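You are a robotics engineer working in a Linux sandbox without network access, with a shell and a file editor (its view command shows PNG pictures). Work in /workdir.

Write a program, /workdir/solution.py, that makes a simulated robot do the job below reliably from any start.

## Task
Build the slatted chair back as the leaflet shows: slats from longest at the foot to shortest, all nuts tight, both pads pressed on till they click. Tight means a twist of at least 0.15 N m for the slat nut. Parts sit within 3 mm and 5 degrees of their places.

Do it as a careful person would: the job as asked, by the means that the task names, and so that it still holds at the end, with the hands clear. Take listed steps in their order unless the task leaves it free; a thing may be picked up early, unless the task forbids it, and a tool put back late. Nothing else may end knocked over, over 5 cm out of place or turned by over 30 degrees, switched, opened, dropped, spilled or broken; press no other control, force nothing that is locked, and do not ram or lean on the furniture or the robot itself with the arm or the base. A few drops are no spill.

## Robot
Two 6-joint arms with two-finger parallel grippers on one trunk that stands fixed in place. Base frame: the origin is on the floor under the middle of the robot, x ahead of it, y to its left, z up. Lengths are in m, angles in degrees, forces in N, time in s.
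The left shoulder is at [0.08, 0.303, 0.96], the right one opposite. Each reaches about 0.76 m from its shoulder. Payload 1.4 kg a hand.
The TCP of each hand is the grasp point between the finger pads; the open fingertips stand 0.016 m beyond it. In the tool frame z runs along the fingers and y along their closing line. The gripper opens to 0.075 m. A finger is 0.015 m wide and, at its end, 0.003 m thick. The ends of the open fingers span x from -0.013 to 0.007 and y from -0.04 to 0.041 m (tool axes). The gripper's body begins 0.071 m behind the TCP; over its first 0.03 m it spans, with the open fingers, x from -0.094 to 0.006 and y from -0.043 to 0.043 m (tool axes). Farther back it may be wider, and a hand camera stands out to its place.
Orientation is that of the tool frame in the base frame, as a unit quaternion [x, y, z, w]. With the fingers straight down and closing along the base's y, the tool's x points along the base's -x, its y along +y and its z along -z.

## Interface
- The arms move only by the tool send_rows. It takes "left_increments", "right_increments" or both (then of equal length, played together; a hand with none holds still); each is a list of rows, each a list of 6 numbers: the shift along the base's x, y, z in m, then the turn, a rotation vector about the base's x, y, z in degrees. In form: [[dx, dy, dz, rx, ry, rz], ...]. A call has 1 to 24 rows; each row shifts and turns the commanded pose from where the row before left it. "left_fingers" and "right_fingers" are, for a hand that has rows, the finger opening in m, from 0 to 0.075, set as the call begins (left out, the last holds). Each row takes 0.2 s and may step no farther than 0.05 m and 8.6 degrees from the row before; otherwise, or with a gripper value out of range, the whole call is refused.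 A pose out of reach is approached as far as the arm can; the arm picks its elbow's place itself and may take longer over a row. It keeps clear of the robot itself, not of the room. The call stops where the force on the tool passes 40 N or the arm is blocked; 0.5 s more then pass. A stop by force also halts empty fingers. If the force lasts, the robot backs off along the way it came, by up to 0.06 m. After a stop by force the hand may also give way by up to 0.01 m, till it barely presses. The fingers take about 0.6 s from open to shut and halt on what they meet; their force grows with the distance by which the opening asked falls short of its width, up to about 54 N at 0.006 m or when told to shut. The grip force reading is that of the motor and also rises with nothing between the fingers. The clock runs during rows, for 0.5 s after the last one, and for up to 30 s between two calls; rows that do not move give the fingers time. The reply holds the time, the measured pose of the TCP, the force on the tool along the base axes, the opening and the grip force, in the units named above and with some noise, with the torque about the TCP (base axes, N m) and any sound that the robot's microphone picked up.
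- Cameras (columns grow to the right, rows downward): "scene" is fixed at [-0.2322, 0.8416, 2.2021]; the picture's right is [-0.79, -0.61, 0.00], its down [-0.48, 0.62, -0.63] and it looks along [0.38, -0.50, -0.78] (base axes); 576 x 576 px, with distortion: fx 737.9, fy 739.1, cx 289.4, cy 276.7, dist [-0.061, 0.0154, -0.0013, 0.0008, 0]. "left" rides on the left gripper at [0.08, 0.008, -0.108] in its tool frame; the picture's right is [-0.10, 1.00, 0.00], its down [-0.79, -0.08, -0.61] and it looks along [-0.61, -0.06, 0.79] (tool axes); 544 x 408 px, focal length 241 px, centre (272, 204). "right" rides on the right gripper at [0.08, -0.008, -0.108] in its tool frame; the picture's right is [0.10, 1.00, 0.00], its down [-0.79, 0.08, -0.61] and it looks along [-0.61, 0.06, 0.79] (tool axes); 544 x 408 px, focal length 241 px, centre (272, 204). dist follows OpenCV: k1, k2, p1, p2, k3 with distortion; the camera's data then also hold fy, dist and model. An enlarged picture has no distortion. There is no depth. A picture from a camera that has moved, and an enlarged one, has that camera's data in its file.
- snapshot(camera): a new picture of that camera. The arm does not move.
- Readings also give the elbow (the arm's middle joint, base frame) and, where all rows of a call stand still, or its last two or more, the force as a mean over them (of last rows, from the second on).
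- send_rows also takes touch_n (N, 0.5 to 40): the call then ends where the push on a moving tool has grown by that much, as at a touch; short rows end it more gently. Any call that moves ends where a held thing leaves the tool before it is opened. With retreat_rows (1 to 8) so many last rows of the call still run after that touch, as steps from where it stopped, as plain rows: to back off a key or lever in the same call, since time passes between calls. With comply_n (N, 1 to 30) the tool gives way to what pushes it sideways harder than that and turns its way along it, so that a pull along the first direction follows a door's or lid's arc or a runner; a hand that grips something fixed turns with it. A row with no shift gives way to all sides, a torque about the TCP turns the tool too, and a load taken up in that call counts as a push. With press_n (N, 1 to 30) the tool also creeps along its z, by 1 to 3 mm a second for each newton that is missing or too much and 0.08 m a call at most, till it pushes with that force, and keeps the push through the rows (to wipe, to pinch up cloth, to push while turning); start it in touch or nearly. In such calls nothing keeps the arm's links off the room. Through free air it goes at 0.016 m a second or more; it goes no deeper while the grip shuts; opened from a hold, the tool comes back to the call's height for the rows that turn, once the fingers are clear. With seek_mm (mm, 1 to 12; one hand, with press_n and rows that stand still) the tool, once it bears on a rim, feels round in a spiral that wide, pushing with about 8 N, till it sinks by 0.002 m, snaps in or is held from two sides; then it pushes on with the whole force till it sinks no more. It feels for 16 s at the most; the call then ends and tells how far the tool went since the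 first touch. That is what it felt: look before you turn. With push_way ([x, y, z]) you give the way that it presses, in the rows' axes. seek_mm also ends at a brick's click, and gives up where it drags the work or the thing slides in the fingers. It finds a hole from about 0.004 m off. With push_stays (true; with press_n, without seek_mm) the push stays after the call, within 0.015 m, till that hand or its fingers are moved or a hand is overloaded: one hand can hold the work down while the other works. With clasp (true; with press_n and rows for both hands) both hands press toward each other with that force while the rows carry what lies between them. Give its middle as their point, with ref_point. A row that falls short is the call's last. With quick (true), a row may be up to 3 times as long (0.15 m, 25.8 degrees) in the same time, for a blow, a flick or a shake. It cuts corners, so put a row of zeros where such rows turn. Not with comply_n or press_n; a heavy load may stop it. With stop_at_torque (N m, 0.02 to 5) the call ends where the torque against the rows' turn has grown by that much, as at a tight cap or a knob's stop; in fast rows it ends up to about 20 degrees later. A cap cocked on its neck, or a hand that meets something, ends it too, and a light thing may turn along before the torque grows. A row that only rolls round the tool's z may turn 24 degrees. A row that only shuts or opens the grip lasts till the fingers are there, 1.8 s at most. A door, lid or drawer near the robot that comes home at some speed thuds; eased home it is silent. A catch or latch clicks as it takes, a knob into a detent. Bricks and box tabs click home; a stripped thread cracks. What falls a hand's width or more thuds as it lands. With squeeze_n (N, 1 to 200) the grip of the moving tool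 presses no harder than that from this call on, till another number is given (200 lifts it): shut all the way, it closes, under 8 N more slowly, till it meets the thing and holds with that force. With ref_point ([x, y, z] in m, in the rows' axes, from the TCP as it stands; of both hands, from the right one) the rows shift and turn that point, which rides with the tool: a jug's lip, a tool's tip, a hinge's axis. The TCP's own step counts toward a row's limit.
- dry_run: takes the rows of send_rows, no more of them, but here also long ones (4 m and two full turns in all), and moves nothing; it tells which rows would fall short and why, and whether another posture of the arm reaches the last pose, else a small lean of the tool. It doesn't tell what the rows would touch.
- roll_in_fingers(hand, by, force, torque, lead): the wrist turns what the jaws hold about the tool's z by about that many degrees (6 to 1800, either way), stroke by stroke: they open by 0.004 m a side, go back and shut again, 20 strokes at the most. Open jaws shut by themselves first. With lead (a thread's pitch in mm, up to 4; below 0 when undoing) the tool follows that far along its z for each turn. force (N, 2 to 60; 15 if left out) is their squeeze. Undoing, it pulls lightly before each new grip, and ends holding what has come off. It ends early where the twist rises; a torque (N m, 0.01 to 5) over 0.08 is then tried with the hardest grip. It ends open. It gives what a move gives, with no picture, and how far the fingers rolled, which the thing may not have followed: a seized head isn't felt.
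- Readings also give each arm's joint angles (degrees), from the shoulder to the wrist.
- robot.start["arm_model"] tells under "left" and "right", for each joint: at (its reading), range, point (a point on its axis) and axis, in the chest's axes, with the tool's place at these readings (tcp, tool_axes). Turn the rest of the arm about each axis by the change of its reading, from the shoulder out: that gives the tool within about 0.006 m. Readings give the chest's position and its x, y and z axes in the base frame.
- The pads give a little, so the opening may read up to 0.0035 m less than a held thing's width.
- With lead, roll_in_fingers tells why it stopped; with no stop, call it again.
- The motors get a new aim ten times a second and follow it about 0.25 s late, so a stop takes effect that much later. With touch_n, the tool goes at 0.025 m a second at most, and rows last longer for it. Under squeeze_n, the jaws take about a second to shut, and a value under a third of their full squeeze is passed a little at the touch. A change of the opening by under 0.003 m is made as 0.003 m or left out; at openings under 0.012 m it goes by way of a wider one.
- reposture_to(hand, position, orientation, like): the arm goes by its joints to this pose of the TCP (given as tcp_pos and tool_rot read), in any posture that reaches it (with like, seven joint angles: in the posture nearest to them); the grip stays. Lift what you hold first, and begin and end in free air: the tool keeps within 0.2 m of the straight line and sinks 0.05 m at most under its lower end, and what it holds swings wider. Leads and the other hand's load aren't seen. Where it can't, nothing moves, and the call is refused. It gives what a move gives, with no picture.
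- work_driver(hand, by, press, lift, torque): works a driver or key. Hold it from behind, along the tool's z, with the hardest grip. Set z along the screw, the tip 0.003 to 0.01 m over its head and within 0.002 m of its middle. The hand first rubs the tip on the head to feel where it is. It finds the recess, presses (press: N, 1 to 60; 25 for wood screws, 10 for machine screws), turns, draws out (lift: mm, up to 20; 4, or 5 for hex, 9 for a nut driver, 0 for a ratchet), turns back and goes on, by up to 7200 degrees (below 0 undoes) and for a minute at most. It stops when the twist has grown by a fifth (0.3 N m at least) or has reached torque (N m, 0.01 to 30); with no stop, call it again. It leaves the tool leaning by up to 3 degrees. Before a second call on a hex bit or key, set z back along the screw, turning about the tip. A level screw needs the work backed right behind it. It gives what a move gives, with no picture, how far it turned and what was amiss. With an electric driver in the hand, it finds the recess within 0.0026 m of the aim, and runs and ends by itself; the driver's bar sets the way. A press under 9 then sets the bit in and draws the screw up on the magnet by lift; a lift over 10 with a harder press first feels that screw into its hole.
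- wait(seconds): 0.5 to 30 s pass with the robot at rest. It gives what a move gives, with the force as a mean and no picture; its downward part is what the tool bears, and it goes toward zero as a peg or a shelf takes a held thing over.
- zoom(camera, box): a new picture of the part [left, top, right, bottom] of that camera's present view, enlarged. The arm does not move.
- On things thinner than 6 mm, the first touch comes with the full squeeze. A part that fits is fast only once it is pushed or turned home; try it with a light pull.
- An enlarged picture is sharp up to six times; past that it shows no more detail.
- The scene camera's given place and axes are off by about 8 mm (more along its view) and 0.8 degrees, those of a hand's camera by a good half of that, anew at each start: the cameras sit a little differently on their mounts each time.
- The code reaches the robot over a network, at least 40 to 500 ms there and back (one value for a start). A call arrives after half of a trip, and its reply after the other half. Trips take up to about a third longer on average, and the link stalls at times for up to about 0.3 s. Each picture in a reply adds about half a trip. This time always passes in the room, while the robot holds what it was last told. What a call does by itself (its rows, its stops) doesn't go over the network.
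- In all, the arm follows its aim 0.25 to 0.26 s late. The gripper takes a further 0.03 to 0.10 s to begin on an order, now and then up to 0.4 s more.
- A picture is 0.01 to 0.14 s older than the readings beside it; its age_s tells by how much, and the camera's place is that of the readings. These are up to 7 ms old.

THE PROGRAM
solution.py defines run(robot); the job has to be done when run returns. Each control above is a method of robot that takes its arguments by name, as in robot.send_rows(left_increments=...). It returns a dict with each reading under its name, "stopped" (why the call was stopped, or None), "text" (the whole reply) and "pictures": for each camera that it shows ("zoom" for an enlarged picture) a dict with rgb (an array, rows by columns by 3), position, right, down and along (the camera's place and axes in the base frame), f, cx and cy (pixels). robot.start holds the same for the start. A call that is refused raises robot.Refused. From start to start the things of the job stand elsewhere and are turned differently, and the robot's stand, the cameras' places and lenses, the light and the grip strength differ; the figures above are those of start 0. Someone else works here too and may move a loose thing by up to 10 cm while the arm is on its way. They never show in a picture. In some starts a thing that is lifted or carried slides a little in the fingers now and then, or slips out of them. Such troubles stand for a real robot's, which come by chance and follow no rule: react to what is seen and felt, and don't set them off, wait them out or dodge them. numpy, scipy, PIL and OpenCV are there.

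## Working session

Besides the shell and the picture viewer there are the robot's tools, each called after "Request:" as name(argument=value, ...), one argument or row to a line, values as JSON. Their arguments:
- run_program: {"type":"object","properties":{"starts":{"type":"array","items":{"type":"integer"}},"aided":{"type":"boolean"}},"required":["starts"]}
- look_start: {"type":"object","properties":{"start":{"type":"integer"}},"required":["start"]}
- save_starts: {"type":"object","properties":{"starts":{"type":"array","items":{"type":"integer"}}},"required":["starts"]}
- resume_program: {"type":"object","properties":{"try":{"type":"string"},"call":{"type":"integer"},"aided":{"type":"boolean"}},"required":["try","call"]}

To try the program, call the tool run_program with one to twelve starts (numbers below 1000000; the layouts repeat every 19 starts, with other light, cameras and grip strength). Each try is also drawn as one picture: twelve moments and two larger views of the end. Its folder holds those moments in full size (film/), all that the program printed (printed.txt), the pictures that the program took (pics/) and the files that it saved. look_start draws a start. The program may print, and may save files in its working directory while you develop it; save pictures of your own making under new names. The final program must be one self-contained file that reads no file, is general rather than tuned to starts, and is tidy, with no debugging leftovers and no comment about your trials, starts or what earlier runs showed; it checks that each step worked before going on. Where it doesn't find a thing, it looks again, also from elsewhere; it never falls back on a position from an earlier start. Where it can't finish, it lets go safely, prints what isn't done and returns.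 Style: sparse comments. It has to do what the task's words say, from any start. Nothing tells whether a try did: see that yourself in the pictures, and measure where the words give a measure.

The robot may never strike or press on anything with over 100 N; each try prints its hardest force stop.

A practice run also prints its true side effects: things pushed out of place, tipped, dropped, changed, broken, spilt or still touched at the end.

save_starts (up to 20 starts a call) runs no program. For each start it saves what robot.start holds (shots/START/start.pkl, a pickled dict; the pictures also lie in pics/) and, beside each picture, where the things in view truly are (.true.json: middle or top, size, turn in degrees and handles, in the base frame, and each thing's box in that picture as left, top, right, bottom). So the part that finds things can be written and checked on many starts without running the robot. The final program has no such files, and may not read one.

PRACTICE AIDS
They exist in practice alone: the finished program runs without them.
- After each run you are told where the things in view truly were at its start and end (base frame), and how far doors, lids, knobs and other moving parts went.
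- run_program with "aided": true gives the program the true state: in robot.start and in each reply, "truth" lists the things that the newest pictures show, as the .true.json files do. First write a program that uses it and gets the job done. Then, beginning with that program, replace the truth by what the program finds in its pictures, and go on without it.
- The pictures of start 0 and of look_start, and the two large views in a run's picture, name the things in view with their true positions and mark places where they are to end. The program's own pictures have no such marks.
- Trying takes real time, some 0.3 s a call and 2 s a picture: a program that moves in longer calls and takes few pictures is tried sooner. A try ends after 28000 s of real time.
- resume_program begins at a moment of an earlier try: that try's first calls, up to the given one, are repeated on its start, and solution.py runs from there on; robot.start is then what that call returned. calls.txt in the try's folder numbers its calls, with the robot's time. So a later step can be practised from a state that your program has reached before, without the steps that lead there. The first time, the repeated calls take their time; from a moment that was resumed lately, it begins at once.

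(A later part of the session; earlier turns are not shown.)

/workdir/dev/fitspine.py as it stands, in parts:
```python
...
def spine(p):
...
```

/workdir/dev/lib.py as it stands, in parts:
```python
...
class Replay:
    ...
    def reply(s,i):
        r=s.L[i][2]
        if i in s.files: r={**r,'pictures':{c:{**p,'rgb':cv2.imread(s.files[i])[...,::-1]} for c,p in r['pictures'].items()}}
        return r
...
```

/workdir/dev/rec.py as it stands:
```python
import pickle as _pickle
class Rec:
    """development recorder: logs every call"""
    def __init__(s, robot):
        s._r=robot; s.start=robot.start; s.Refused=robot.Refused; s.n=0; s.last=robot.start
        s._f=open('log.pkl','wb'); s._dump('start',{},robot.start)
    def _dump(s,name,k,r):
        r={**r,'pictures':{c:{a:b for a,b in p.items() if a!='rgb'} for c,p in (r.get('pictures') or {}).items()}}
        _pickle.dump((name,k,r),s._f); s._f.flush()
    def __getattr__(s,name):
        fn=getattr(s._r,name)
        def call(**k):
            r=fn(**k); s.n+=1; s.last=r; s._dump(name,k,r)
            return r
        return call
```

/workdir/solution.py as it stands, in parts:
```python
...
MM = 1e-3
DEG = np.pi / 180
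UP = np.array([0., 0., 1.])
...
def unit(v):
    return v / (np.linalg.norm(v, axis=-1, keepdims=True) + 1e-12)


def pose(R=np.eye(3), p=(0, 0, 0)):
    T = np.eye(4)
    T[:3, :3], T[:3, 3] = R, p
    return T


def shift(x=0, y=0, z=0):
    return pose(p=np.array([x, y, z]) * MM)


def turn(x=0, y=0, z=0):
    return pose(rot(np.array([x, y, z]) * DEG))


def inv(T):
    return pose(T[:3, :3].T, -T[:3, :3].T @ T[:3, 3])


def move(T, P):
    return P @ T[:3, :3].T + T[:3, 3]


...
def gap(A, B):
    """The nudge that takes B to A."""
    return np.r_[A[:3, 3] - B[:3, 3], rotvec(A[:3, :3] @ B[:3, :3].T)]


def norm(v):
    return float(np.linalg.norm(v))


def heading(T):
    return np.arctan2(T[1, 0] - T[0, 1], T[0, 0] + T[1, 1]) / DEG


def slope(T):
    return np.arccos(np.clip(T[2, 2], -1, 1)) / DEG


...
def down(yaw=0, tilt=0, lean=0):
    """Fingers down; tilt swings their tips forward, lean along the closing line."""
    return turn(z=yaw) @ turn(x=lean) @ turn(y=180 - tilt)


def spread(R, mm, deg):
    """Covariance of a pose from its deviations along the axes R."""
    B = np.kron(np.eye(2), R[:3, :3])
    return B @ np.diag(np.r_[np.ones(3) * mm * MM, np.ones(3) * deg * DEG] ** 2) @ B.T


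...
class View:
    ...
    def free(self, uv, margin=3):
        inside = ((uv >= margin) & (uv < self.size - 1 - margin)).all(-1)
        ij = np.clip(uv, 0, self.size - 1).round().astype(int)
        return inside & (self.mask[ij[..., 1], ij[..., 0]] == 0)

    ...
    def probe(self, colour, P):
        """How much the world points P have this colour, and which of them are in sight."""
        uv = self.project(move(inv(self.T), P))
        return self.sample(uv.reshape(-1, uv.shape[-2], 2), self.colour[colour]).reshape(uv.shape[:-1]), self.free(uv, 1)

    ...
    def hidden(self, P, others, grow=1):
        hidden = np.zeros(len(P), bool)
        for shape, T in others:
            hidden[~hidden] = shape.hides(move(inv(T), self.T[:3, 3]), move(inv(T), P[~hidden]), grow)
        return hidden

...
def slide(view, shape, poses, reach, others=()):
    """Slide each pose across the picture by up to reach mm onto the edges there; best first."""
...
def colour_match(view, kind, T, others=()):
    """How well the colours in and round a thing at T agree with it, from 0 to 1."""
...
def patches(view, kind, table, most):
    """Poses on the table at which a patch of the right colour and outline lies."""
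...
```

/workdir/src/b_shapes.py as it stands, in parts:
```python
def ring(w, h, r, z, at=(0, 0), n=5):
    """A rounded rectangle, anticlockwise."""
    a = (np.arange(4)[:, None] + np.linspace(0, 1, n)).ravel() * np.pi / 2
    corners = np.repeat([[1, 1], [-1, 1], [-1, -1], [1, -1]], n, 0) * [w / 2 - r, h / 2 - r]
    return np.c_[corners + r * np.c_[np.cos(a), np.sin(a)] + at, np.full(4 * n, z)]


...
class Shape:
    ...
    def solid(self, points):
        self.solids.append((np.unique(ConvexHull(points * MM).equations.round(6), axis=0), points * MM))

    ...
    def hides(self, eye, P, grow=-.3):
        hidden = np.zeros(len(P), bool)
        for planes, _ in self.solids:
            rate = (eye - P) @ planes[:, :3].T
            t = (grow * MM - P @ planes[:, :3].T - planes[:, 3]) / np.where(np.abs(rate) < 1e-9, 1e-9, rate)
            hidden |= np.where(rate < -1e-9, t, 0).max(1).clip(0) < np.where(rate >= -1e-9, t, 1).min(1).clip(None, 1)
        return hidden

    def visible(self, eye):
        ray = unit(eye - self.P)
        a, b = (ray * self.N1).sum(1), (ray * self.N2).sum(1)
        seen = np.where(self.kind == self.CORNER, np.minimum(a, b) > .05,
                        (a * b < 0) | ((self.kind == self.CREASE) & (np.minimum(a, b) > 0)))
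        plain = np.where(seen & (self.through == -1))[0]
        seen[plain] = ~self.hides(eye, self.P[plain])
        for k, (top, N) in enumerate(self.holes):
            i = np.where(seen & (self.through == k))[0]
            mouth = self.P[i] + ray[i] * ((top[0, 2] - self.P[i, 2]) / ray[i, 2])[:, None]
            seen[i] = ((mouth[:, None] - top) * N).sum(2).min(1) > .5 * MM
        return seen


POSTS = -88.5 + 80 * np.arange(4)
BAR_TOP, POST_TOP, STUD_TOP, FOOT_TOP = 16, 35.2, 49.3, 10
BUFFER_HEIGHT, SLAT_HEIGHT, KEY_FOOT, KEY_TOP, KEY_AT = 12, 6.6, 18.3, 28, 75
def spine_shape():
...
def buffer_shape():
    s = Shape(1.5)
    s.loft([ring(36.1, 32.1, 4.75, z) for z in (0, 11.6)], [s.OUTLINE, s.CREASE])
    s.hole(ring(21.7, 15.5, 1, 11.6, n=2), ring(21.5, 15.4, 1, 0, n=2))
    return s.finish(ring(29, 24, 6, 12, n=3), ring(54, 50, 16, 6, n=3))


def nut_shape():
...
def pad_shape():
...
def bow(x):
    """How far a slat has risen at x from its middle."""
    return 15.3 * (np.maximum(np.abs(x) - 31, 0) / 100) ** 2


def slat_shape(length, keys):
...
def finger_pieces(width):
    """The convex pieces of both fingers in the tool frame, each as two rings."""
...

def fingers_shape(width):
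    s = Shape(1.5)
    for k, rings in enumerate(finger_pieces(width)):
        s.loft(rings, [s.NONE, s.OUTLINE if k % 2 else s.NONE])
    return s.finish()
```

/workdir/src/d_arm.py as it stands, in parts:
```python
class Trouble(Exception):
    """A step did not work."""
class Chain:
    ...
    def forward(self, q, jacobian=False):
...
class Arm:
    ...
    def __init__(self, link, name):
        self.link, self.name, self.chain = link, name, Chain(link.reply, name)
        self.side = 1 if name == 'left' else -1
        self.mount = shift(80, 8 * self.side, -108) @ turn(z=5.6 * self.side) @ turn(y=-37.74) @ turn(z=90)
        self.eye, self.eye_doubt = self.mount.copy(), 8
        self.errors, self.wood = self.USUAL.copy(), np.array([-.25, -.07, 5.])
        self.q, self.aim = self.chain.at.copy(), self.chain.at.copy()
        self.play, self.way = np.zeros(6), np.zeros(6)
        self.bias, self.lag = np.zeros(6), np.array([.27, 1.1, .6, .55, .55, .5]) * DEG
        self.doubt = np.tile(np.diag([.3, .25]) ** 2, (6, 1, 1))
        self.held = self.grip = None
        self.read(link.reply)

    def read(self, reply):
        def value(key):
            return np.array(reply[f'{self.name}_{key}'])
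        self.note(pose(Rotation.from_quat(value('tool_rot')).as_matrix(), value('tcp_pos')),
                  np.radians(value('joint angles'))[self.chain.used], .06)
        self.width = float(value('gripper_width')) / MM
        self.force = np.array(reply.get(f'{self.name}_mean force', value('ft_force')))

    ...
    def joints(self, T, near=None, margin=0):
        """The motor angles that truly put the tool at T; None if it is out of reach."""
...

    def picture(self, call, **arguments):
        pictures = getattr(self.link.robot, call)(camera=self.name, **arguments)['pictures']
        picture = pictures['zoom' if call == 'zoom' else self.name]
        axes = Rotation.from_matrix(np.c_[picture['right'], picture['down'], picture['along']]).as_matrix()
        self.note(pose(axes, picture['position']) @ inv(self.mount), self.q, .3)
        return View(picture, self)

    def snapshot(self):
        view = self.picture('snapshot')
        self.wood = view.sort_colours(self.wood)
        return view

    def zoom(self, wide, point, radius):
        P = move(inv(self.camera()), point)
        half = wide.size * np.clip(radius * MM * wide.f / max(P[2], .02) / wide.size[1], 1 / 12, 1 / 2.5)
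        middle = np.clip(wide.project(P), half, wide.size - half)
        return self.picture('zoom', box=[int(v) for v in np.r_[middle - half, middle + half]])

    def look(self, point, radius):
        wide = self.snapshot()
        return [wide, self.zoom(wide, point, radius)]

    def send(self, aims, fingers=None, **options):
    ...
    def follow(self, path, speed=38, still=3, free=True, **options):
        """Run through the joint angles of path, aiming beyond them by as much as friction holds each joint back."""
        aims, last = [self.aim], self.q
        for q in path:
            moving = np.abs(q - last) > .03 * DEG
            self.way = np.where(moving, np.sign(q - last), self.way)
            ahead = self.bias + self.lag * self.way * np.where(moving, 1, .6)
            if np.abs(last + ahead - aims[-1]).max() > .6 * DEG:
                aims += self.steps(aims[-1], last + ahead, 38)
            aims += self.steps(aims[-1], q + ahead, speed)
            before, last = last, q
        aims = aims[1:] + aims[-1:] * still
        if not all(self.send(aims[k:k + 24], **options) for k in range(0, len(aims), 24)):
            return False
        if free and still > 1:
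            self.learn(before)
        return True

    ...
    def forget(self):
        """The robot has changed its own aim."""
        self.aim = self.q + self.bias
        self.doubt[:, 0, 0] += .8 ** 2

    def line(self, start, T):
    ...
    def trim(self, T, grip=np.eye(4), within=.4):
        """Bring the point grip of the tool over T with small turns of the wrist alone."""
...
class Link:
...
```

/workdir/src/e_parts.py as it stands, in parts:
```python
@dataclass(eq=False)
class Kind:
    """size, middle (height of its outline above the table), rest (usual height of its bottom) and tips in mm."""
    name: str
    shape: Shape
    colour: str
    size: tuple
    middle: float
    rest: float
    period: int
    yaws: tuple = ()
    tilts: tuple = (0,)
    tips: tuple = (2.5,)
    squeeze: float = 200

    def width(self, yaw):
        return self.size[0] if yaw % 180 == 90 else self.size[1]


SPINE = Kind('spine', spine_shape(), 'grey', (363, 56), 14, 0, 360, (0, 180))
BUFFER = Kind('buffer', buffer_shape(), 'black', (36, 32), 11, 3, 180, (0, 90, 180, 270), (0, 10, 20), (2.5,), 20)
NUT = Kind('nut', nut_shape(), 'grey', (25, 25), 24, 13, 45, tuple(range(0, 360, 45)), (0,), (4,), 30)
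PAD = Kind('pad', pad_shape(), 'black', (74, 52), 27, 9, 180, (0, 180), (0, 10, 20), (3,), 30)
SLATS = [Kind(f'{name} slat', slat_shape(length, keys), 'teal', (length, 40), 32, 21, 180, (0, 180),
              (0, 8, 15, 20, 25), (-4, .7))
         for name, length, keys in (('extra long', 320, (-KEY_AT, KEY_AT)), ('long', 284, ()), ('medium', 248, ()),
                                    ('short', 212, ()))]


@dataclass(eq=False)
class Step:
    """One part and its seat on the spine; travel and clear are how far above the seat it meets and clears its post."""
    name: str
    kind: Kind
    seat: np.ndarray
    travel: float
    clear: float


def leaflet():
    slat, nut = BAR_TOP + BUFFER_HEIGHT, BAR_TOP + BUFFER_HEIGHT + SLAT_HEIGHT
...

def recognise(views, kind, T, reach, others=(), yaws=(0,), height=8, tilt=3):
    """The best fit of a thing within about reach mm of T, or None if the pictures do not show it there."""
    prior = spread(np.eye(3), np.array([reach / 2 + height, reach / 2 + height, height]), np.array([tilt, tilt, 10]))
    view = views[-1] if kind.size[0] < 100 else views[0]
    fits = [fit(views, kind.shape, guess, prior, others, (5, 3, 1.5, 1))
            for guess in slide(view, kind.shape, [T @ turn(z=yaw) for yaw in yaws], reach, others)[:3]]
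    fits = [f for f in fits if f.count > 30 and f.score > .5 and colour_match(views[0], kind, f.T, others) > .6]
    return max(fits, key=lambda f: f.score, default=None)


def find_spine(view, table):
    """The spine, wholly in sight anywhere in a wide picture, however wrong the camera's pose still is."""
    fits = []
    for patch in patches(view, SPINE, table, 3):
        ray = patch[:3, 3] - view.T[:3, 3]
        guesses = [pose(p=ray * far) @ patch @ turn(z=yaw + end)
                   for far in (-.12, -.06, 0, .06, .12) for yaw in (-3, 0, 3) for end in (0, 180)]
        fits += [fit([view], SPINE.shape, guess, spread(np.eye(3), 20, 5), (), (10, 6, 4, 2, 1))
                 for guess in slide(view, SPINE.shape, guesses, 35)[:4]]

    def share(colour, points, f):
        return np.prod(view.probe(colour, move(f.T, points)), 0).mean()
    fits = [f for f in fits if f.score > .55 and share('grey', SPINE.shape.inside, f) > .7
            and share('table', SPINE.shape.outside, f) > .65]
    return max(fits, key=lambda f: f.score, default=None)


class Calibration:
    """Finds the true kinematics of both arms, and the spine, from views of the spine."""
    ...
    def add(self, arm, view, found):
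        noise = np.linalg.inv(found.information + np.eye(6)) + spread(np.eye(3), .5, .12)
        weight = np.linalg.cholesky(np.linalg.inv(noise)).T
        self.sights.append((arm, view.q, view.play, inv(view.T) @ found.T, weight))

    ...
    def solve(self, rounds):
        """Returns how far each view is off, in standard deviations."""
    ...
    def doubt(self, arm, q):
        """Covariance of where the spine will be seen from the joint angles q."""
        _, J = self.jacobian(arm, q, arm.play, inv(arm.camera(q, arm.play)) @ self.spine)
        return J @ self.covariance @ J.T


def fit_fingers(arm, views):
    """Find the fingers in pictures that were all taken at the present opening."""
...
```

```bash
cd /workdir && python3 - <<'E'
p='src/b_shapes.py'; s=open(p).read()
s=s.replace('''    def visible(self, eye):''','''    def touches(self, P, grow):
        return any(((P @ planes[:, :3].T + planes[:, 3]).max(1) < grow * MM).any() for planes in self.solids)

    def visible(self, eye):''')
s=s.replace("self.solids.append((np.unique(ConvexHull(points * MM).equations.round(6), axis=0), points * MM))","self.solids.append(np.unique(ConvexHull(points * MM).equations.round(6), axis=0))")
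s=s.replace("for planes, _ in self.solids:","for planes in self.solids:")
s=s.replace('''def fingers_shape(width):''','''def hand_points(width):
    """Points on the fingers, the body and the camera's case, in the tool frame."""
    rings = [a + t * (b - a) for a, b in finger_pieces(width) for t in np.linspace(0, 1, 9)]
    rings += [(r + np.roll(r, 1, 0)) / 2 for r in rings]
    hull = [(x, y, -71) for x in range(-94, 7, 10) for y in range(-44, 45, 11)]
    case = [(x, y, -92) for x in range(60, 101, 10) for y in range(-30, 31, 10)]
    return np.vstack(rings + [hull, case]) * MM


def fingers_shape(width):''')
open(p,'w').write(s)

p='src/e_parts.py'; s=open(p).read()
a=s.index('@dataclass(eq=False)\nclass Kind'); b=s.index('def recognise')
s=s[:a]+'''@dataclass(eq=False)
class Kind:
    """Lengths in mm: middle and rest are the usual heights of its outline and its bottom above the table."""
    name: str
    shape: Shape
    colour: str
    size: tuple
    middle: float
    rest: float
    period: int
    squeeze: float = 200
    yaws: tuple = (0, 180)
    tilts: tuple = (0,)
    leans: tuple = (0,)
    tips: tuple = (2.5,)

    def width(self, grip):
        return self.size[int(abs(grip[1, 0]) < .7)]

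    def grips(self):
        """The ways to take it: its pose in the tool frame before and after the fingers shut, and a cost."""
        for yaw, tilt, lean, tips in itertools.product(self.yaws, self.tilts, self.leans, self.tips):
            height = tips + 6 * np.sin(abs(tilt) * DEG)
            before = shift(z=height + 33 * np.sin(abs(lean) * DEG)) @ down(yaw, tilt, lean) @ shift(z=-16)
            after = shift(z=height) @ down(yaw, tilt) @ shift(z=-16)
            yield inv(before), inv(after), (tilt / 25) ** 2 + abs(lean) / 4 + (tips - self.tips[0]) / 4


SPINE = Kind('spine', spine_shape(), 'grey', (363, 56), 14, 0, 360, tilts=(0, 10, 20), leans=(0, -5, 5), tips=(4,))
BUFFER = Kind('buffer', buffer_shape(), 'black', (36, 32), 11, 3, 180, 20, (0, 90, 180, 270), (0, 10, 20))
NUT = Kind('nut', nut_shape(), 'grey', (25, 25), 24, 13, 45, 30, range(0, 360, 45), leans=(0, -5, 5), tips=(3.5,))
PAD = Kind('pad', pad_shape(), 'black', (74, 52), 27, 9, 180, 30, tilts=(0, 10, 20), leans=range(-15, 16, 3), tips=(3,))
SLATS = [Kind(f'{name} slat', slat_shape(length, keys), 'teal', (length, 40), 32, 21, 180,
              tilts=(0, 8, 15, 20, 25), tips=(-4, .7))
         for name, length, keys in (('extra long', 320, (-KEY_AT, KEY_AT)), ('long', 284, ()), ('medium', 248, ()),
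                                    ('short', 212, ()))]


@dataclass(eq=False)
class Step:
    """One part and its seat on the spine or on the part of the step base; it meets its post travel mm above that."""
    name: str
    kind: Kind
    seat: np.ndarray
    travel: float
    rests: list
    base: 'Step' = None


def leaflet():
    """The steps in their order; rests are places on the spine where a part can wait for a new grip."""
    slat, nut = BAR_TOP + BUFFER_HEIGHT, BAR_TOP + BUFFER_HEIGHT + SLAT_HEIGHT

    def on_slats(out, rise):
        return [shift(x, 0, nut) @ turn(z=90 * way) @ shift(out, 0, rise) @ turn(y=-(bow(out + 20) - bow(out - 20)) / 40 / DEG)
                for x in POSTS[1:] for way in (-1, 1)]
    on_bar = [shift(x + 40, 0, BAR_TOP) @ turn(z=yaw) for x in POSTS[:3] for yaw in (0, 90)]
    on_foot = [shift(-161, 0, FOOT_TOP) @ turn(z=90)]
    steps = [Step(f'buffer {k + 1}', BUFFER, shift(x, 0, BAR_TOP), POST_TOP - BAR_TOP, on_bar) for k, x in enumerate(POSTS)]
    steps += [Step(kind.name, kind, shift(x, 0, slat) @ turn(z=90), POST_TOP - slat, on_foot) for kind, x in zip(SLATS, POSTS)]
    steps += [Step(f'nut {k + 1}', NUT, shift(x, 0, nut), STUD_TOP - nut, on_slats(36, .2)) for k, x in enumerate(POSTS)]
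    return steps + [Step(f'pad {k + 1}', PAD, shift(x, 0, KEY_FOOT), KEY_TOP - KEY_FOOT, on_slats(57, 2.8), steps[4])
                    for k, x in enumerate((KEY_AT, -KEY_AT))]


'''+s[b:]
open(p,'w').write(s)

p='src/d_arm.py'; s=open(p).read()
s=s.replace('''        self.held = self.grip = None
''','''        self.held = self.grip = None
        self.astray = False
''')
s=s.replace('''        self.aim = self.q + self.bias
        self.doubt[:, 0, 0] += .8 ** 2
''','''        self.aim, self.astray = self.q + self.bias, True

    def reset(self):
        """Give the robot a known aim again; only in free air."""
        self.aim, self.astray = self.q + self.bias, False
        T, like = self.chain.forward(self.aim), np.zeros(7)
        like[self.chain.used] = self.aim / DEG
        self.link.call('reposture_to', hand=self.name, position=T[:3, 3].tolist(), like=like.tolist(),
                       orientation=Rotation.from_matrix(T[:3, :3]).as_quat().tolist())
''')
s=s.replace("        if free and still > 1:\n","        if free and still > 1 and not self.astray:\n")
s=s.replace('''        if not all(self.send(aims[k:k + 24], **options) for k in range(0, len(aims), 24)):
            return False
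''','''        if not all(self.send(part, **options) for part in np.array_split(aims, (len(aims) + 23) // 24)):
            return False
''')
s=s.replace('''    def picture(self, call, **arguments):''','''    def effort(self, T, margin):
        """How awkward it is to hold the tool at T."""
        q = self.joints(T, margin=margin) if -.48 < T[2, 0] < .3 and abs(T[2, 1]) < .35 else None
        return np.inf if q is None else (q[5] / (130 * DEG)) ** 2 + (max(0, 55 - q[2] / DEG) / 25) ** 2

    def picture(self, call, **arguments):''')
open(p,'w').write(s)
E
cat > src/f_job.py <<'E'


CLEAR = 68


def outline(T, length, width):
    return move(T, ring(length, width, 1, 10, n=2) * MM)


class Bench:
    """Moves the hands over the table and keeps track of what stands on it."""

    def __init__(self, robot):
        self.link = Link(robot)
        self.arms = self.left, self.right = self.link.arms
        self.spine, self.table, self.fitted = None, .74, {}

    def things(self, but=None):
        """The spine and what is on it, as shapes with their poses."""
        parts = [(step.kind.shape, self.spine @ T) for step, T in self.fitted.items() if step is not but]
        return [(SPINE.shape, self.spine)] + parts

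    def raised(self, arm, T):
        """The tool pose T at a height where the hand and its load pass over everything, drawn in if need be."""
        lowest = (T @ shift(z=16))[2, 3] - 3 * MM
        if arm.held:
            lowest = min(lowest, (T @ arm.grip)[2, 3])
        clear = CLEAR + 16 * any(step.kind is PAD for step in self.fitted)
        T = pose(p=UP * max(0, self.table + clear * MM - lowest)) @ T
        inward = unit(np.r_[arm.chain.point[0, :2] - T[:2, 3], 0])
        return next((U for d in range(0, 80, 4) if arm.joints(U := pose(p=inward * d * MM) @ T) is not None), T)

    def go(self, arm, *poses, **options):
        arrived = arm.go(*poses, **options)
        if arm.held and arm.width < arm.held.size[1] - 8:
            name, arm.held = arm.held.name, None
            raise Trouble(f'the {name} slipped out of the {arm.name} hand')
        if not arrived:
            raise Trouble(f'the {arm.name} arm was stopped on its way')

    def rise(self, arm, still=0, **options):
        here = arm.tool()
        high, halfway = self.raised(arm, here), shift(z=18) @ here
        if high[2, 3] > here[2, 3] + 6 * MM:
            straight_up = high[2, 3] > halfway[2, 3] and arm.joints(halfway) is not None
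            self.go(arm, *[halfway] * straight_up, high, still=still, **options)
        if arm.astray:
            arm.reset()

    def travel(self, arm, T, still=5, **options):
        other = self.arms[arm is self.left]
        if norm((other.tool() - T)[:2, 3]) < .36 or other.tool()[1, 3] * other.side < .22:
            self.park(other)
        self.rise(arm)
        self.go(arm, self.raised(arm, T), still=still, **options)

    def park(self, arm):
        self.rise(arm)
        self.go(arm, pose(p=[.22, .58 * arm.side, np.clip(arm.tool()[2, 3], .88, .93)]) @ down(50 * arm.side), still=0)

    def look_over(self, arm, points, **options):
        """A wide picture, from high up, that has the points clear of the fingers as far as can be."""
        choices, middle = [], points.mean(0)
        for yaw, tilt, lean, back in itertools.product(range(-90, 91, 45), (0, 10, 20), (-8, 0, 8), (0, .04, .08, .14)):
            R = down(yaw, tilt, lean)
            eye = R @ arm.eye
            ray = eye[:3, :3] @ [0, -.42, 1]
            p = middle - eye[:3, 3] + ray * (self.table + .17 + eye[2, 3] - middle[2]) / ray[2]
            T = pose(p=p + back * unit(np.r_[arm.chain.point[0, :2] - p[:2], 0])) @ R
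            P = move(inv(T @ arm.eye), points)
            worst = np.maximum(np.abs(P[:, 0]) / P[:, 2], np.abs(P[:, 1] / P[:, 2] + .44) / .34).max()
            choices.append((max(worst, .85) + abs(yaw) / 900 + abs(lean) / 200 + tilt / 400 + back, T))
        for _, T in sorted(choices, key=lambda choice: choice[0]):
            if T[0, 3] > .2 and arm.joints(T, margin=4) is not None:
                self.travel(arm, T, **options)
                return arm.snapshot()
        raise Trouble(f'the {arm.name} camera has no view of that place')

    def search_spine(self, arm, **options):
        spots = [(.41, 0), (.48, .04), (.34, .04), (.41, -.1), (.41, .12), (.54, 0), (.27, 0)]
        places = [self.spine] * (self.spine is not None) + [pose(p=[*spot, self.table]) @ turn(z=90) for spot in spots]
        for place in places:
            view = self.look_over(arm, outline(place, 400, 130), **options)
            if found := find_spine(view, self.table):
                return view, found
        raise Trouble('the spine is not to be seen')

    def calibrate(self):
        self.park(self.left)
        self.park(self.right)
        calibration = None
        for arm in self.arms:
            view, found = self.search_spine(arm, fingers=40)
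            calibration = calibration or Calibration(self.arms, found.T)
            calibration.add(arm, view, found)
            calibration.solve(3)
            self.spine, self.table = calibration.spine, calibration.spine[2, 3]
            views, candidates = [], self.viewpoints(arm)
            for _ in range(14):
                doubts = [calibration.doubt(arm, q) for q in candidates]
                k = int(np.argmax([np.linalg.slogdet(P + spread(np.eye(3), .5, .12))[1] for P in doubts]))
                self.go(arm, arm.tool(candidates.pop(k)), still=5)
                view, P = arm.snapshot(), doubts[k] + spread(np.eye(3), 1, .3)
                views.append(view)
                guess = slide(view, SPINE.shape, [calibration.spine], min(30, 3 * np.trace(P[:3, :3]) ** .5 / MM))
                found = fit([view], SPINE.shape, (guess or [calibration.spine])[0], 4 * P, (), (8, 5, 3, 2, 1))
                if found.score < .62:
                    found = find_spine(view, self.table)
                if found:
                    calibration.add(arm, view, found)
                    off = calibration.solve(2)
                if sum(sight[0] is arm for sight in calibration.sights) > 10:
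                    break
            fit_fingers(arm, [arm.zoom(view, (arm.tool() @ shift(z=4))[:3, 3], 30)] + views)
        self.spine, self.table = calibration.spine, calibration.spine[2, 3]
        if len(off) < 16 or np.mean(off > 5) > .2:
            raise Trouble('the views of the spine do not agree')

    def viewpoints(self, arm):
        """Joint angles of many different poses from which the camera sees most of the spine."""
        random, found = np.random.default_rng(1), []
        landmarks = move(self.spine, np.c_[np.r_[POSTS, -160], np.zeros(5), np.full(5, 20)] * MM)
        for _ in range(4000):
            offset = random.uniform([-.2, -.12, .115], [.02, .3, .19]) * [1, arm.side, 1]
            T = pose(p=self.spine[:3, 3] + offset) @ down(*random.uniform([-110, -12, -10], [110, 28, 10]))
            P = move(inv(T @ arm.eye), landmarks)
            in_sight = (np.abs(P[:, 0]) < P[:, 2]) & (P[:, 1] > -.72 * P[:, 2]) & (P[:, 1] < 0)
            if in_sight.sum() > 3 and T[0, 3] > .22 and (q := arm.joints(T, margin=4)) is not None:
                found.append(q)
            if len(found) == 50:
                break
        return found

    def see_spine(self, arm, views, reach=4):
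        """Take the spine's pose afresh from these pictures."""
        others = self.things()[1:] + ([(arm.held.shape, arm.tool() @ arm.grip)] if arm.held else [])
        flat = pose(p=[*self.spine[:2, 3], self.table]) @ turn(z=heading(self.spine))
        for reach in (reach, 30):
            guesses = [flat] if reach < 5 else slide(views[0], SPINE.shape, [flat @ turn(z=a) for a in range(-9, 10, 3)], reach, others)
            prior = spread(np.eye(3), np.array([reach, reach, .8]), np.array([.25, .25, reach / 4]))
            for guess in guesses[:3]:
                guess = pose(p=[*guess[:2, 3], self.table]) @ turn(z=heading(guess))
                found = fit(views, SPINE.shape, guess, prior, others, (5, 3, 1.5, 1))
                if found.score > .55 and found.count > 80:
                    self.spine = found.T
                    return
        raise Trouble('the spine is not where it was')

    def see_grip(self, arm, views):
        """Take the held part's pose in the fingers afresh from these pictures."""
        kind, tool = arm.held, arm.tool()
        prior = spread(tool, np.array([4, .8, 4]), np.array([2, 8, 10 if kind is NUT else 1.5]))
        guesses = [tool @ arm.grip @ turn(z=yaw) for yaw in ((0, 15, 30) if kind is NUT else (0,))]
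        guesses += slide(views[-1], kind.shape, guesses, 8)[:1]
        found = max((fit(views, kind.shape, guess, prior, (), (4, 2.5, 1.5, 1)) for guess in guesses), key=lambda f: f.score)
        if found.score < .45:
            raise Trouble(f'the {kind.name} is not to be seen in the {arm.name} hand')
        arm.grip = inv(tool) @ found.T
E
cat > src/g_job.py <<'E'


def cheapest(options):
    return min(options, key=lambda option: option[0], default=(np.inf, None, None))


class Job(Bench):
    def __init__(self, robot):
        super().__init__(robot)
        self.steps, self.done = leaflet(), []
        self.last_seen, self.waiting = {}, None

    def seat(self, step):
        return self.spine @ self.fitted.get(step.base, np.eye(4)) @ step.seat

    def holding(self, arm, T, width, margin, but=None):
        """The effort of the tool pose T, unless the hand would touch the assembly there."""
        effort = arm.effort(T, margin)
        if effort < np.inf:
            points = move(T, hand_points(width))
            if any(shape.touches(move(inv(U), points), .3) for shape, U in self.things(but)):
                return np.inf
        return effort

    def placing(self, arm, kind, grip, place, margin=2, turning=False):
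        """The easiest way to put a held part at place: its effort and the part's pose."""
        options = []
        for yaw in range(0, 360, kind.period):
            T = place @ turn(z=yaw) @ inv(grip)
            effort = self.holding(arm, T, kind.width(grip) + 8, margin)
            if effort < np.inf:
                effort += arm.effort(shift(z=25) @ T, margin)
                effort += sum(arm.effort(T @ turn(z=roll), 0) / 2 for roll in (-50, 50) if turning)
            options.append((effort, place @ turn(z=yaw)))
        return cheapest(options)

    def seating(self, arm, step, grip, margin=2):
        return self.placing(arm, step.kind, grip, self.seat(step), margin, step.kind is NUT)

    def picks(self, kind, T, view=None):
        """The ways to take a part that lies at T, each with its cost."""
        for arm, (before, after, cost) in itertools.product(self.arms, kind.grips()):
            tool, opening = T @ inv(before), kind.width(before) + 16
            cost += self.holding(arm, tool, opening, 1)
            if cost < np.inf:
                yield cost + (8 * self.crowding(view, kind, T, tool, opening) if view else 0), arm, before, after

    def crowding(self, view, kind, T, tool, opening):
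        """How much of the room that the fingertips need is not seen to be free."""
        P = move(tool, np.array([(x, side * (opening / 2 + y), 16) for side in (-1, 1) for x in (-8, 0, 8) for y in (-3, 1, 5)]) * MM)
        (table, seen), (board, _) = view.probe('table', P), view.probe('board', P)
        taken = 1 - np.maximum(table, board * (P[:, 2] > self.table + 10 * MM))
        seen &= ~view.hidden(P, [(kind.shape, T)])
        return np.where(seen, taken, .1).mean()

    def onward(self, step):
        """The places where the part can wait, each with the cost of taking it from there to its seat."""
        found = []
        for rest in step.rests:
            T, corners = self.spine @ rest, ring(*step.kind.size, 5, 5) * MM
            if not any(shape.touches(move(inv(U) @ T, corners), 1) for shape, U in self.things()):
                costs = [cost + 2 * self.seating(arm, step, after)[0] for cost, arm, before, after in self.picks(step.kind, T) if cost < 3]
                found += [(min(costs), rest)] if min(costs, default=np.inf) < np.inf else []
        return found

    def relaying(self, arm, step, grip, onward, margin=2):
        return cheapest((cost + effort, inv(self.spine) @ T) for cost, rest in onward
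                        for effort, T in [self.placing(arm, step.kind, grip, self.spine @ rest, margin)])

    def plan(self, step, T, view):
        """The best hand and grip for a part at T, with a change of grip on the way if that is needed."""
        picks = sorted(self.picks(step.kind, T, view), key=lambda pick: pick[0])[:24]
        best = cheapest((cost + 2 * self.seating(arm, step, after)[0], arm, before, after) for cost, arm, before, after in picks)
        if picks and best[0] > picks[0][0] + 8:
            onward = self.onward(step)
            best = cheapest([best] + [(cost + 5 + self.relaying(arm, step, after, onward)[0], arm, before, after)
                                      for cost, arm, before, after in picks[:10]])
        return best

    def sightings(self, kind):
        """Yields loose parts of this kind with the picture that shows them, looking farther and farther afield."""
        start = self.last_seen.get(kind.colour if kind in SLATS else kind, self.origin + [.02, .33 if kind in SLATS else -.33])
        spots = [self.origin + [x, y] for x in (-.07, .1) for y in np.arange(-.48, .5, .16)]
        for spot in [start] + sorted(spots, key=lambda spot: norm(spot - start)):
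            arm = self.arms[int(spot[1] < 0)]
            size = (360, 100) if kind in SLATS else (140, 140)
            wide = self.look_over(arm, outline(pose(p=[*spot, self.table]), *size), fingers=0)
            for T in patches(wide, kind, self.table, 2 if kind in SLATS else 6):
                if any(step.kind.colour == kind.colour and norm((self.spine @ U - T)[:2, 3]) < .03 for step, U in self.fitted.items()):
                    continue
                if colour_match(wide, kind, T, self.things()) > .5:
                    views = [wide, arm.zoom(wide, (T @ shift(z=8))[:3, 3], min(70, kind.size[0] + 10))]
                    if found := recognise(views, kind, T, 12, self.things(), fresh=True):
                        yield found.T, wide

    def pick(self, step):
        kind, waiting, self.waiting = step.kind, self.waiting, None
        for T, view in [(self.spine @ waiting, None)] if waiting is not None else self.sightings(kind):
            cost, arm, before, *_ = self.plan(step, T, view)
            if cost < np.inf:
                break
        else:
            raise Trouble(f'no {kind.name} is to be seen within reach')
        self.last_seen[kind.colour if kind in SLATS else kind] = T[:2, 3] if waiting is None else self.last_seen.get(kind, T[:2, 3])
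        for _ in range(3):
            hover = self.raised(arm, T @ inv(before))
            self.travel(arm, hover, fingers=kind.width(before) + 16)
            views = arm.look((T @ shift(z=8))[:3, 3], min(55, kind.size[0] + 5))
            found = recognise(views, kind, T, 8, self.things())
            if not found:
                raise Trouble(f'the {kind.name} is not where it was')
            T, looker = found.T, arm
            cost, arm, before, *after = self.plan(step, T, views[0])
            if cost == np.inf:
                raise Trouble(f'there is no way to take the {kind.name}')
            if arm is looker and norm(gap(T @ inv(before), arm.tool())[3:]) < 30 * DEG:
                break
        else:
            self.travel(arm, T @ inv(before), fingers=kind.width(before) + 16)
        self.grasp(arm, kind, T @ inv(before), kind.width(before))
        arm.held, arm.grip = kind, after[0]
        return arm

    def grasp(self, arm, kind, tool, width):
        above = shift(z=22) @ tool
        self.go(arm, above if arm.joints(above) is not None else self.raised(arm, tool), fingers=width + 16)
        self.go(arm, tool, speed=8)
        if arm.tool()[2, 3] > tool[2, 3] + 3.5 * MM:
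            raise Trouble(f'the fingers do not get down beside the {kind.name}')
        arm.rest(2, fingers=0, squeeze_n=kind.squeeze)
        if not -5 < arm.width - width < 3:
            arm.rest(2, fingers=width + 16)
            raise Trouble(f'the fingers did not close on the {kind.name}')

    def release(self, arm):
        arm.held = None
        arm.rest(2, fingers=arm.width + 10)
        self.rise(arm, still=5)

    def pull_spine(self):
        """Draw the spine towards the robot, so that both hands reach its posts."""
        self.origin = self.spine[:2, 3].copy()
        far = min(100, self.spine[0, 3] / MM - 300)
        if far < 20:
            return
        view = self.look_over(self.right, outline(shift(-far / 2 - 30) @ self.spine, 380, far + 60))
        for far in np.arange(far, 0, -10):
            rim = move(shift(-far - 12) @ self.spine, np.c_[np.r_[-170, -140, POSTS, 160], np.r_[-50, -50, [-28] * 5], np.zeros(7)] * MM)
            table, seen = view.probe('table', rim)
            if seen.sum() > 3 and table[seen].mean() > .7:
                break
        options = []
        for x in POSTS[:3] + 40:
            for cost, arm, before, _ in self.picks(SPINE, self.spine @ shift(x)):
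                tool = self.spine @ shift(x) @ inv(before)
                options.append((cost + abs(x) / 30 + arm.effort(shift(-far - 8) @ tool, 1), arm, inv(self.spine) @ tool))
        cost, arm, hold = cheapest(options)
        if cost == np.inf:
            raise Trouble('the spine is out of reach')
        self.travel(arm, self.spine @ hold, fingers=75)
        self.see_spine(arm, [arm.snapshot()])
        self.grasp(arm, SPINE, self.spine @ hold, SPINE.size[1])
        hold = inv(self.spine) @ arm.tool()
        self.go(arm, shift(-far - 8, 0, 2) @ self.spine @ hold, speed=10, free=False)
        self.spine = arm.tool() @ inv(hold)
        self.go(arm, arm.tool(), free=False)
        self.release(arm)
        self.see_spine(arm, [arm.snapshot()], 10)

    def sight(self, arm, step):
        """Look at the held part and at what it is to go onto."""
        views = arm.look((arm.tool() @ arm.grip @ shift(z=3))[:3, 3], 45 if step.kind is PAD else 32)
        self.see_grip(arm, views)
        self.see_spine(arm, views)
        if step.base:
            others = self.things(step.base) + [(arm.held.shape, arm.tool() @ arm.grip)]
            found = fit(views, step.base.kind.shape, self.spine @ self.fitted[step.base], spread(self.spine, 1, np.array([1, 1, 2])), others)
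            if found.score > .5:
                self.fitted[step.base] = inv(self.spine) @ found.T

    def relay(self, arm, step):
        """Put the part down on the assembly, from where a hand can take it better."""
        cost, rest, *_ = self.relaying(arm, step, arm.grip, self.onward(step), 0)
        if cost == np.inf:
            raise Trouble(f'there is nowhere to put the {step.kind.name} down')
        self.travel(arm, self.spine @ rest @ inv(arm.grip))
        self.sight(arm, step)
        self.go(arm, shift(z=12) @ self.spine @ rest @ inv(arm.grip))
        self.go(arm, shift(z=-1.5) @ self.spine @ rest @ inv(arm.grip), speed=5, free=False)
        self.waiting = inv(self.spine) @ arm.tool() @ arm.grip
        self.release(arm)

    def fetch(self, step):
        """Returns the hand that holds the part in such a way that it can seat it."""
        for _ in range(3):
            arm = next((arm for arm in self.arms if arm.held), None) or self.pick(step)
            self.rise(arm, still=4)
            self.see_grip(arm, arm.look((arm.tool() @ arm.grip)[:3, 3], 45 if step.kind is PAD else 32))
            if self.seating(arm, step, arm.grip, .5)[0] < np.inf:
                return arm
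            self.relay(arm, step)
        raise Trouble(f'no hand can bring the {step.kind.name} to its seat')

    def insert(self, arm, step):
        """Bring the held part over its post and lower it until it has gone on."""
        spin = inv(self.seat(step)) @ self.seating(arm, step, arm.grip, 0)[1]

        def place(height):
            return shift(z=height) @ self.seat(step) @ spin

        def tool(height):
            return place(height) @ inv(arm.grip)
        self.travel(arm, tool(0))
        self.sight(arm, step)
        depth = {NUT: 3, PAD: 5}.get(step.kind, step.travel)
        for _ in range(5):
            self.go(arm, tool(step.travel + 9))
            self.go(arm, tool(step.travel + 2.5), speed=4, still=4)
            self.sight(arm, step)
            arm.trim(place(0), arm.grip)
            self.go(arm, tool(step.travel - depth - 3), speed=3, free=False)
            if (arm.tool() @ arm.grip - place(0))[2, 3] < (step.travel - depth + 1.8) * MM:
                return
        raise Trouble(f'the {step.kind.name} does not go on')

    def check(self, arm, step):
        """Look whether the part sits at its seat."""
        views = arm.look((self.seat(step) @ shift(z=6))[:3, 3], 45 if step.kind is PAD else 32)
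        self.fitted[step] = inv(self.spine) @ self.seat(step)
        self.see_spine(arm, views)
        del self.fitted[step]
        found = recognise(views, step.kind, self.seat(step), 3, self.things())
        if not found:
            raise Trouble(f'the {step.kind.name} is not on its seat')
        off = gap(found.T, self.seat(step))
        if norm(off[:3]) > 2.8 * MM or norm(off[3:5]) > 4.5 * DEG:
            raise Trouble(f'the {step.kind.name} does not sit well')
        self.fitted[step] = inv(self.spine) @ found.T

    def mount(self, step):
        arm = self.fetch(step)
        self.insert(arm, step)
        self.release(arm)
        self.check(arm, step)
E
python3 - <<'E'
p='/workdir/src/e_parts.py'; s=open(p).read()
a=s.index('def recognise'); b=s.index('def find_spine')
s=s[:a]+'''def recognise(views, kind, T, reach, others=(), fresh=False):
    """The best fit of a part within about reach mm of T, or None; fresh if T comes from its colour alone."""
    long = kind.size[0] > 100
    height, tilt, step = (8, 2 if long else 8, 2 if long else 15) if fresh else (3, 1 if long else 4, 0)
    prior = spread(np.eye(3), np.array([reach, reach, height]), np.array([tilt, tilt, 10]))
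    yaws = range(0, 45, 15) if kind is NUT else {-step, 0, step} | ({75, 90, 105} if fresh and kind is BUFFER else {0})
    fits = [fit(views, kind.shape, guess, prior, others, (5, 3, 1.5, 1))
            for guess in [T] + slide(views[not long], kind.shape, [T @ turn(z=yaw) for yaw in yaws], reach, others)[:3]]
    fits = [f for f in fits if f.count > 30 and f.score > .5 and colour_match(views[0], kind, f.T, others) > .6]
    return max(fits, key=lambda f: f.score, default=None)


'''+s[b:]
open(p,'w').write(s)
E
cat > dev/drv.py <<'E'
import functools as _ft, traceback as _tb
np.set_printoptions(precision=2,suppress=True,linewidth=200)
_UN=np.repeat([MM,DEG],3)
_STATE=None
def _plain(x):
    if isinstance(x,np.ndarray): return ('np',x.tolist())
    if isinstance(x,Kind): return ('kind',x.name)
    if isinstance(x,Step): return ('step',x.name)
    if isinstance(x,dict): return ('dict',[(_plain(k),_plain(v)) for k,v in x.items()])
    if isinstance(x,(list,set)): return (type(x).__name__,[_plain(v) for v in x])
    if isinstance(x,np.generic): return x.item()
    return x
def _back(x,job):
    if not isinstance(x,tuple): return x
    t,v=x
    if t=='np': return np.array(v)
    if t=='kind': return next(k for k in [BUFFER,NUT,PAD,SPINE,*SLATS] if k.name==v)
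    if t=='step': return next(s for s in job.steps if s.name==v)
    if t=='dict': return {_back(a,job):_back(b,job) for a,b in v}
    return (list if t=='list' else set)(_back(a,job) for a in v)
def _checkpoint(job,name):
    r=job.link.robot
    st=dict(name=name,n=r.n,model=job._model,job={k:_plain(v) for k,v in vars(job).items() if k not in('link','arms','left','right','steps','_model')},
        arms=[{k:_plain(v) for k,v in vars(a).items() if k not in('link','chain')} for a in job.arms])
    open('checkpoints.txt','a').write(repr(st)+'\n')
def _make(robot):
    if _STATE: robot.start={**robot.start,**_STATE['model']}
    job=Job(robot); job._model={k:robot.start[k] for k in('arm_model','chest position')}
    if _STATE:
        for k,v in _STATE['job'].items(): setattr(job,k,_back(v,job))
        for a,d in zip(job.arms,_STATE['arms']):
            for k,v in d.items(): setattr(a,k,_back(v,job))
    _G['job']=job
    return job
_G={}
def _log(*a):
    r=_G['job'].link
    open('trace.txt','a').write(f"{r.robot.n:4d} {r.reply.get('time',0):6.1f} "+' '.join(str(x) for x in a)+'\n')
def _wrap(cls,name,after=None,before=None):
    fn=getattr(cls,name)
    @_ft.wraps(fn)
    def w(self,*a,**k):
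        if before: before(self,*a,**k)
        try: out=fn(self,*a,**k)
        except Trouble as t:
            if not getattr(t,'told',0): _log('TROUBLE in',name,':',t); t.told=1
            raise
        if after: after(self,out,*a,**k)
        return out
    setattr(cls,name,w)
def _p(T): return f"{T[:3,3]/MM} yaw {heading(T):.1f} slope {slope(T):.1f}"
def _hooks():
    def b(j,step): _log('=====',step.name); _checkpoint(j,step.name)
    _wrap(Job,'mount',before=b)
    _wrap(Job,'pull_spine',before=lambda j:_checkpoint(j,'pull'),after=lambda j,o:_log('pulled',_p(j.spine)))
    _wrap(Job,'calibrate',after=lambda j,o:_log('calibrated',_p(j.spine),[gap(a.eye,a.mount)/_UN for a in j.arms]))
    _wrap(Job,'plan',after=lambda j,o,step,T,v:_log('plan',_p(T),'cost %.1f'%o[0],o[1] and (o[1].name,'tool yaw %.0f tilt %.0f lean %.0f'%(heading(T@inv(o[2])@turn(y=180)),-np.arcsin((T@inv(o[2]))[2,0])/DEG,np.arcsin((T@inv(o[2]))[2,1])/DEG))))
    _wrap(Job,'grasp',after=lambda j,o,arm,kind,tool,w:_log('grasp',arm.name,'miss',gap(arm.tool(),tool)/_UN,'width',arm.width))
    def g0(j,arm,views): _G['g']=arm.grip
    _wrap(Job,'see_grip',before=g0,after=lambda j,o,arm,views:_log('grip change',gap(arm.grip,_G['g'])/_UN,'score %.2f'%_G['best']))
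    def s0(j,*a): _G['s']=j.spine
    _wrap(Job,'see_spine',before=s0,after=lambda j,o,*a:_log('spine change',gap(j.spine,_G['s'])/_UN,'score %.2f n %d'%(_G['fit'].score,_G['fit'].count)))
    _wrap(Arm,'trim',before=lambda a,T,g,*r:_log('trim from',gap(a.tool()@g,T)/_UN),after=lambda a,o,T,g,*r:(_log('trim to  ',gap(a.tool()@g,T)/_UN),_G.update(T=T)))
    def go(j,o,arm,*poses,**k):
        if k.get('free') is False: _log('pushed: miss',gap(arm.tool(),poses[-1])/_UN,'force',arm.force)
    _wrap(Job,'go',after=go)
    _wrap(Job,'relay',before=lambda j,arm,step:_log('relay',arm.name))
    _wrap(Job,'insert',before=lambda j,arm,step:(_log('insert',arm.name),_checkpoint(j,'insert '+step.name)))
    _wrap(Job,'check',after=lambda j,o,arm,step:_log('checked',gap(j.spine@j.fitted[step],j.seat(step))/_UN))
    for n in('pick','fetch','search_spine'): _wrap(Job,n)
    global fit,recognise
    f0,r0=fit,recognise
    def fit(*a,**k):
        f=_G['fit']=f0(*a,**k)
        _G['best']=max(f.score,_G.get('best',0) if _G.get('views') is a[0] and _G.get('shape') is a[1] else 0); _G['views'],_G['shape']=a[:2]
        return f
    def recognise(views,kind,T,*a,**k):
        f=r0(views,kind,T,*a,**k)
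        _log('recognise',kind.name,f'{f.score:.2f} n {f.count} {_p(f.T)} moved {gap(f.T,T)/_UN}' if f else f"none at {_p(T)} best {_G['best']:.2f}")
        return f
_hooks()
E
cat > dev/e7.py <<'E'
def run(robot):
    job=_make(robot if hasattr(type(robot),'reply') else Rec(robot))
    if job.spine is None: job.calibrate()
    if not hasattr(job,'origin'): job.pull_spine()
    for step in job.steps[:8]:
        if step not in job.fitted: job.mount(step)
E
cat > dev/build.py <<'E'
"""build.py main.py [run checkpoint-name] -> solution.py"""
import sys,glob
src=''.join(open(f).read() for f in sorted(glob.glob('/workdir/src/*.py')))+open('/workdir/dev/rec.py').read()+open('/workdir/dev/drv.py').read()
if len(sys.argv)>2:
    a,b=sys.argv[2].split('_'); d=glob.glob(f'/workdir/runs/{int(a):03d}_*start{b}')[0]
    st=[s for l in open(d+'/checkpoints.txt') for s in [eval(l,{'inf':1e999})] if s['name']==sys.argv[3]][int(sys.argv[4]) if len(sys.argv)>4 else 0]
    src+=f'_STATE={st!r}\n'; print('resume',d.split('/')[-1],'call',st['n'])
src+=open(sys.argv[1]).read()
compile(src,'solution.py','exec'); open('/workdir/solution.py','w').write(src)
E
python3 dev/build.py dev/e7.py; python3 -m pyflakes solution.py 2>&1 | head
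```

```text
python3.13: No module named pyflakes
```

Request:
run_program(
  starts=[12,6],
  aided=true,
)

```text
start 12: the program crashed; ended at 90 s after 34 calls; force stops 0; side effects: none; picture: runs/011_start12/film.png
truly, at the start (base frame, m): backrest spine middle [0.395, -0.072, 0.764], turned -90.0 degrees; rubber buffer middle [0.312, -0.371, 0.746], turned 12.0 degrees; extra long slat middle [0.395, 0.163, 0.778], turned -90.0 degrees; rubber buffer middle [0.346, -0.312, 0.746], turned 100.0 degrees; long slat middle [0.395, 0.373, 0.774], turned -90.0 degrees; rubber buffer middle [0.352, -0.433, 0.752], turned 17.0 degrees; medium slat middle [0.395, 0.303, 0.772], turned -90.0 degrees; rubber buffer middle [0.395, -0.503, 0.755], turned -90.0 degrees; short slat middle [0.395, 0.233, 0.769], turned -90.0 degrees; slat nut middle [0.458, -0.311, 0.762], turned -90.0 degrees; slat nut middle [0.458, -0.375, 0.762], turned -90.0 degrees; slat nut middle [0.458, -0.439, 0.762], turned -90.0 degrees; slat nut middle [0.458, -0.503, 0.762], turned -90.0 degrees; lumbar pad middle [0.532, -0.347, 0.763], turned 0.0 degrees; lumbar pad middle [0.532, -0.467, 0.763], turned 0.0 degrees; slat board middle [0.395, 0.268, 0.753], turned -90.0 degrees
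truly, at the end (base frame, m): backrest spine middle [0.395, -0.072, 0.764], turned -90.0 degrees; rubber buffer middle [0.312, -0.371, 0.746], turned 12.0 degrees; extra long slat middle [0.395, 0.163, 0.778], turned -90.0 degrees; rubber buffer middle [0.346, -0.312, 0.746], turned 100.0 degrees; long slat middle [0.395, 0.373, 0.774], turned -90.0 degrees; rubber buffer middle [0.352, -0.433, 0.752], turned 17.0 degrees; medium slat middle [0.395, 0.303, 0.772], turned -90.0 degrees; short slat middle [0.395, 0.233, 0.769], turned -90.0 degrees; slat nut middle [0.458, -0.311, 0.762], turned -90.0 degrees; slat nut middle [0.458, -0.375, 0.762], turned -90.0 degrees; slat nut middle [0.458, -0.439, 0.762], turned -90.0 degrees; slat nut middle [0.458, -0.503, 0.762], turned -90.0 degrees; lumbar pad middle [0.532, -0.347, 0.763], turned 0.0 degrees; lumbar pad middle [0.532, -0.467, 0.763], turned 0.0 degrees; buffer board middle [0.47, -0.407, 0.751], turned -90.0 degrees; slat board middle [0.395, 0.268, 0.753], turned -90.0 degrees
Traceback (most recent call last):
  File "solution.py", line 1354, in run
    if job.spine is None: job.calibrate()
                          ~~~~~~~~~~~~~^^
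  File "solution.py", line 1314, in w
    try: out=fn(self,*a,**k)
             ~~^^^^^^^^^^^^^
  File "solution.py", line 955, in calibrate
    self.go(arm, arm.tool(candidates.pop(k)), still=5)
    ~~~~~~~^^^^^^^^^^^^^^^^^^^^^^^^^^^^^^^^^^^^^^^^^^^
  File "solution.py", line 1314, in w
    try: out=fn(self,*a,**k)
             ~~^^^^^^^^^^^^^
  File "solution.py", line 892, in go
    raise Trouble(f'the {arm.name} arm was stopped on its way')
<run_path>.Trouble: the right arm was stopped on its way

start 6: the program crashed; ended at 47 s after 16 calls; force stops 0; side effects: none; picture: runs/011_start6/film.png
truly, at the start (base frame, m): backrest spine middle [0.501, 0.034, 0.764], turned -90.0 degrees; rubber buffer middle [0.412, -0.188, 0.746], turned 66.0 degrees; extra long slat middle [0.501, 0.269, 0.778], turned -90.0 degrees; rubber buffer middle [0.404, -0.373, 0.746], turned 85.0 degrees; long slat middle [0.501, 0.479, 0.774], turned -90.0 degrees; rubber buffer middle [0.442, -0.312, 0.746], turned -38.0 degrees; medium slat middle [0.501, 0.409, 0.772], turned -90.0 degrees; rubber buffer middle [0.501, -0.397, 0.755], turned -90.0 degrees; short slat middle [0.501, 0.339, 0.769], turned -90.0 degrees; slat nut middle [0.564, -0.205, 0.762], turned -90.0 degrees; slat nut middle [0.564, -0.269, 0.762], turned -90.0 degrees; slat nut middle [0.564, -0.333, 0.762], turned -90.0 degrees; slat nut middle [0.564, -0.397, 0.762], turned -90.0 degrees; lumbar pad middle [0.638, -0.241, 0.763], turned 0.0 degrees; lumbar pad middle [0.638, -0.361, 0.763], turned 0.0 degrees; slat board middle [0.501, 0.374, 0.753], turned -90.0 degrees
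truly, at the end (base frame, m): backrest spine middle [0.501, 0.034, 0.764], turned -90.0 degrees; rubber buffer middle [0.412, -0.188, 0.746], turned 66.0 degrees; extra long slat middle [0.501, 0.269, 0.778], turned -90.0 degrees; rubber buffer middle [0.404, -0.373, 0.746], turned 85.0 degrees; long slat middle [0.501, 0.479, 0.774], turned -90.0 degrees; rubber buffer middle [0.442, -0.312, 0.746], turned -38.0 degrees; medium slat middle [0.501, 0.409, 0.772], turned -90.0 degrees; rubber buffer middle [0.501, -0.397, 0.755], turned -90.0 degrees; short slat middle [0.501, 0.339, 0.769], turned -90.0 degrees; slat nut middle [0.564, -0.205, 0.762], turned -90.0 degrees; slat nut middle [0.564, -0.269, 0.762], turned -90.0 degrees; slat nut middle [0.564, -0.333, 0.762], turned -90.0 degrees; slat nut middle [0.564, -0.397, 0.762], turned -90.0 degrees; lumbar pad middle [0.638, -0.241, 0.763], turned 0.0 degrees; lumbar pad middle [0.638, -0.361, 0.763], turned 0.0 degrees; slat board middle [0.501, 0.374, 0.753], turned -90.0 degrees
Traceback (most recent call last):
  File "solution.py", line 1354, in run
    if job.spine is None: job.calibrate()
                          ~~~~~~~~~~~~~^^
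  File "solution.py", line 1314, in w
    try: out=fn(self,*a,**k)
             ~~^^^^^^^^^^^^^
  File "solution.py", line 946, in calibrate
    view, found = self.search_spine(arm, fingers=40)
                  ~~~~~~~~~~~~~~~~~^^^^^^^^^^^^^^^^^
  File "solution.py", line 1314, in w
    try: out=fn(self,*a,**k)
             ~~^^^^^^^^^^^^^
  File "solution.py", line 939, in search_spine
    raise Trouble('the spine is not to be seen')
<run_path>.Trouble: the spine is not to be seen
```

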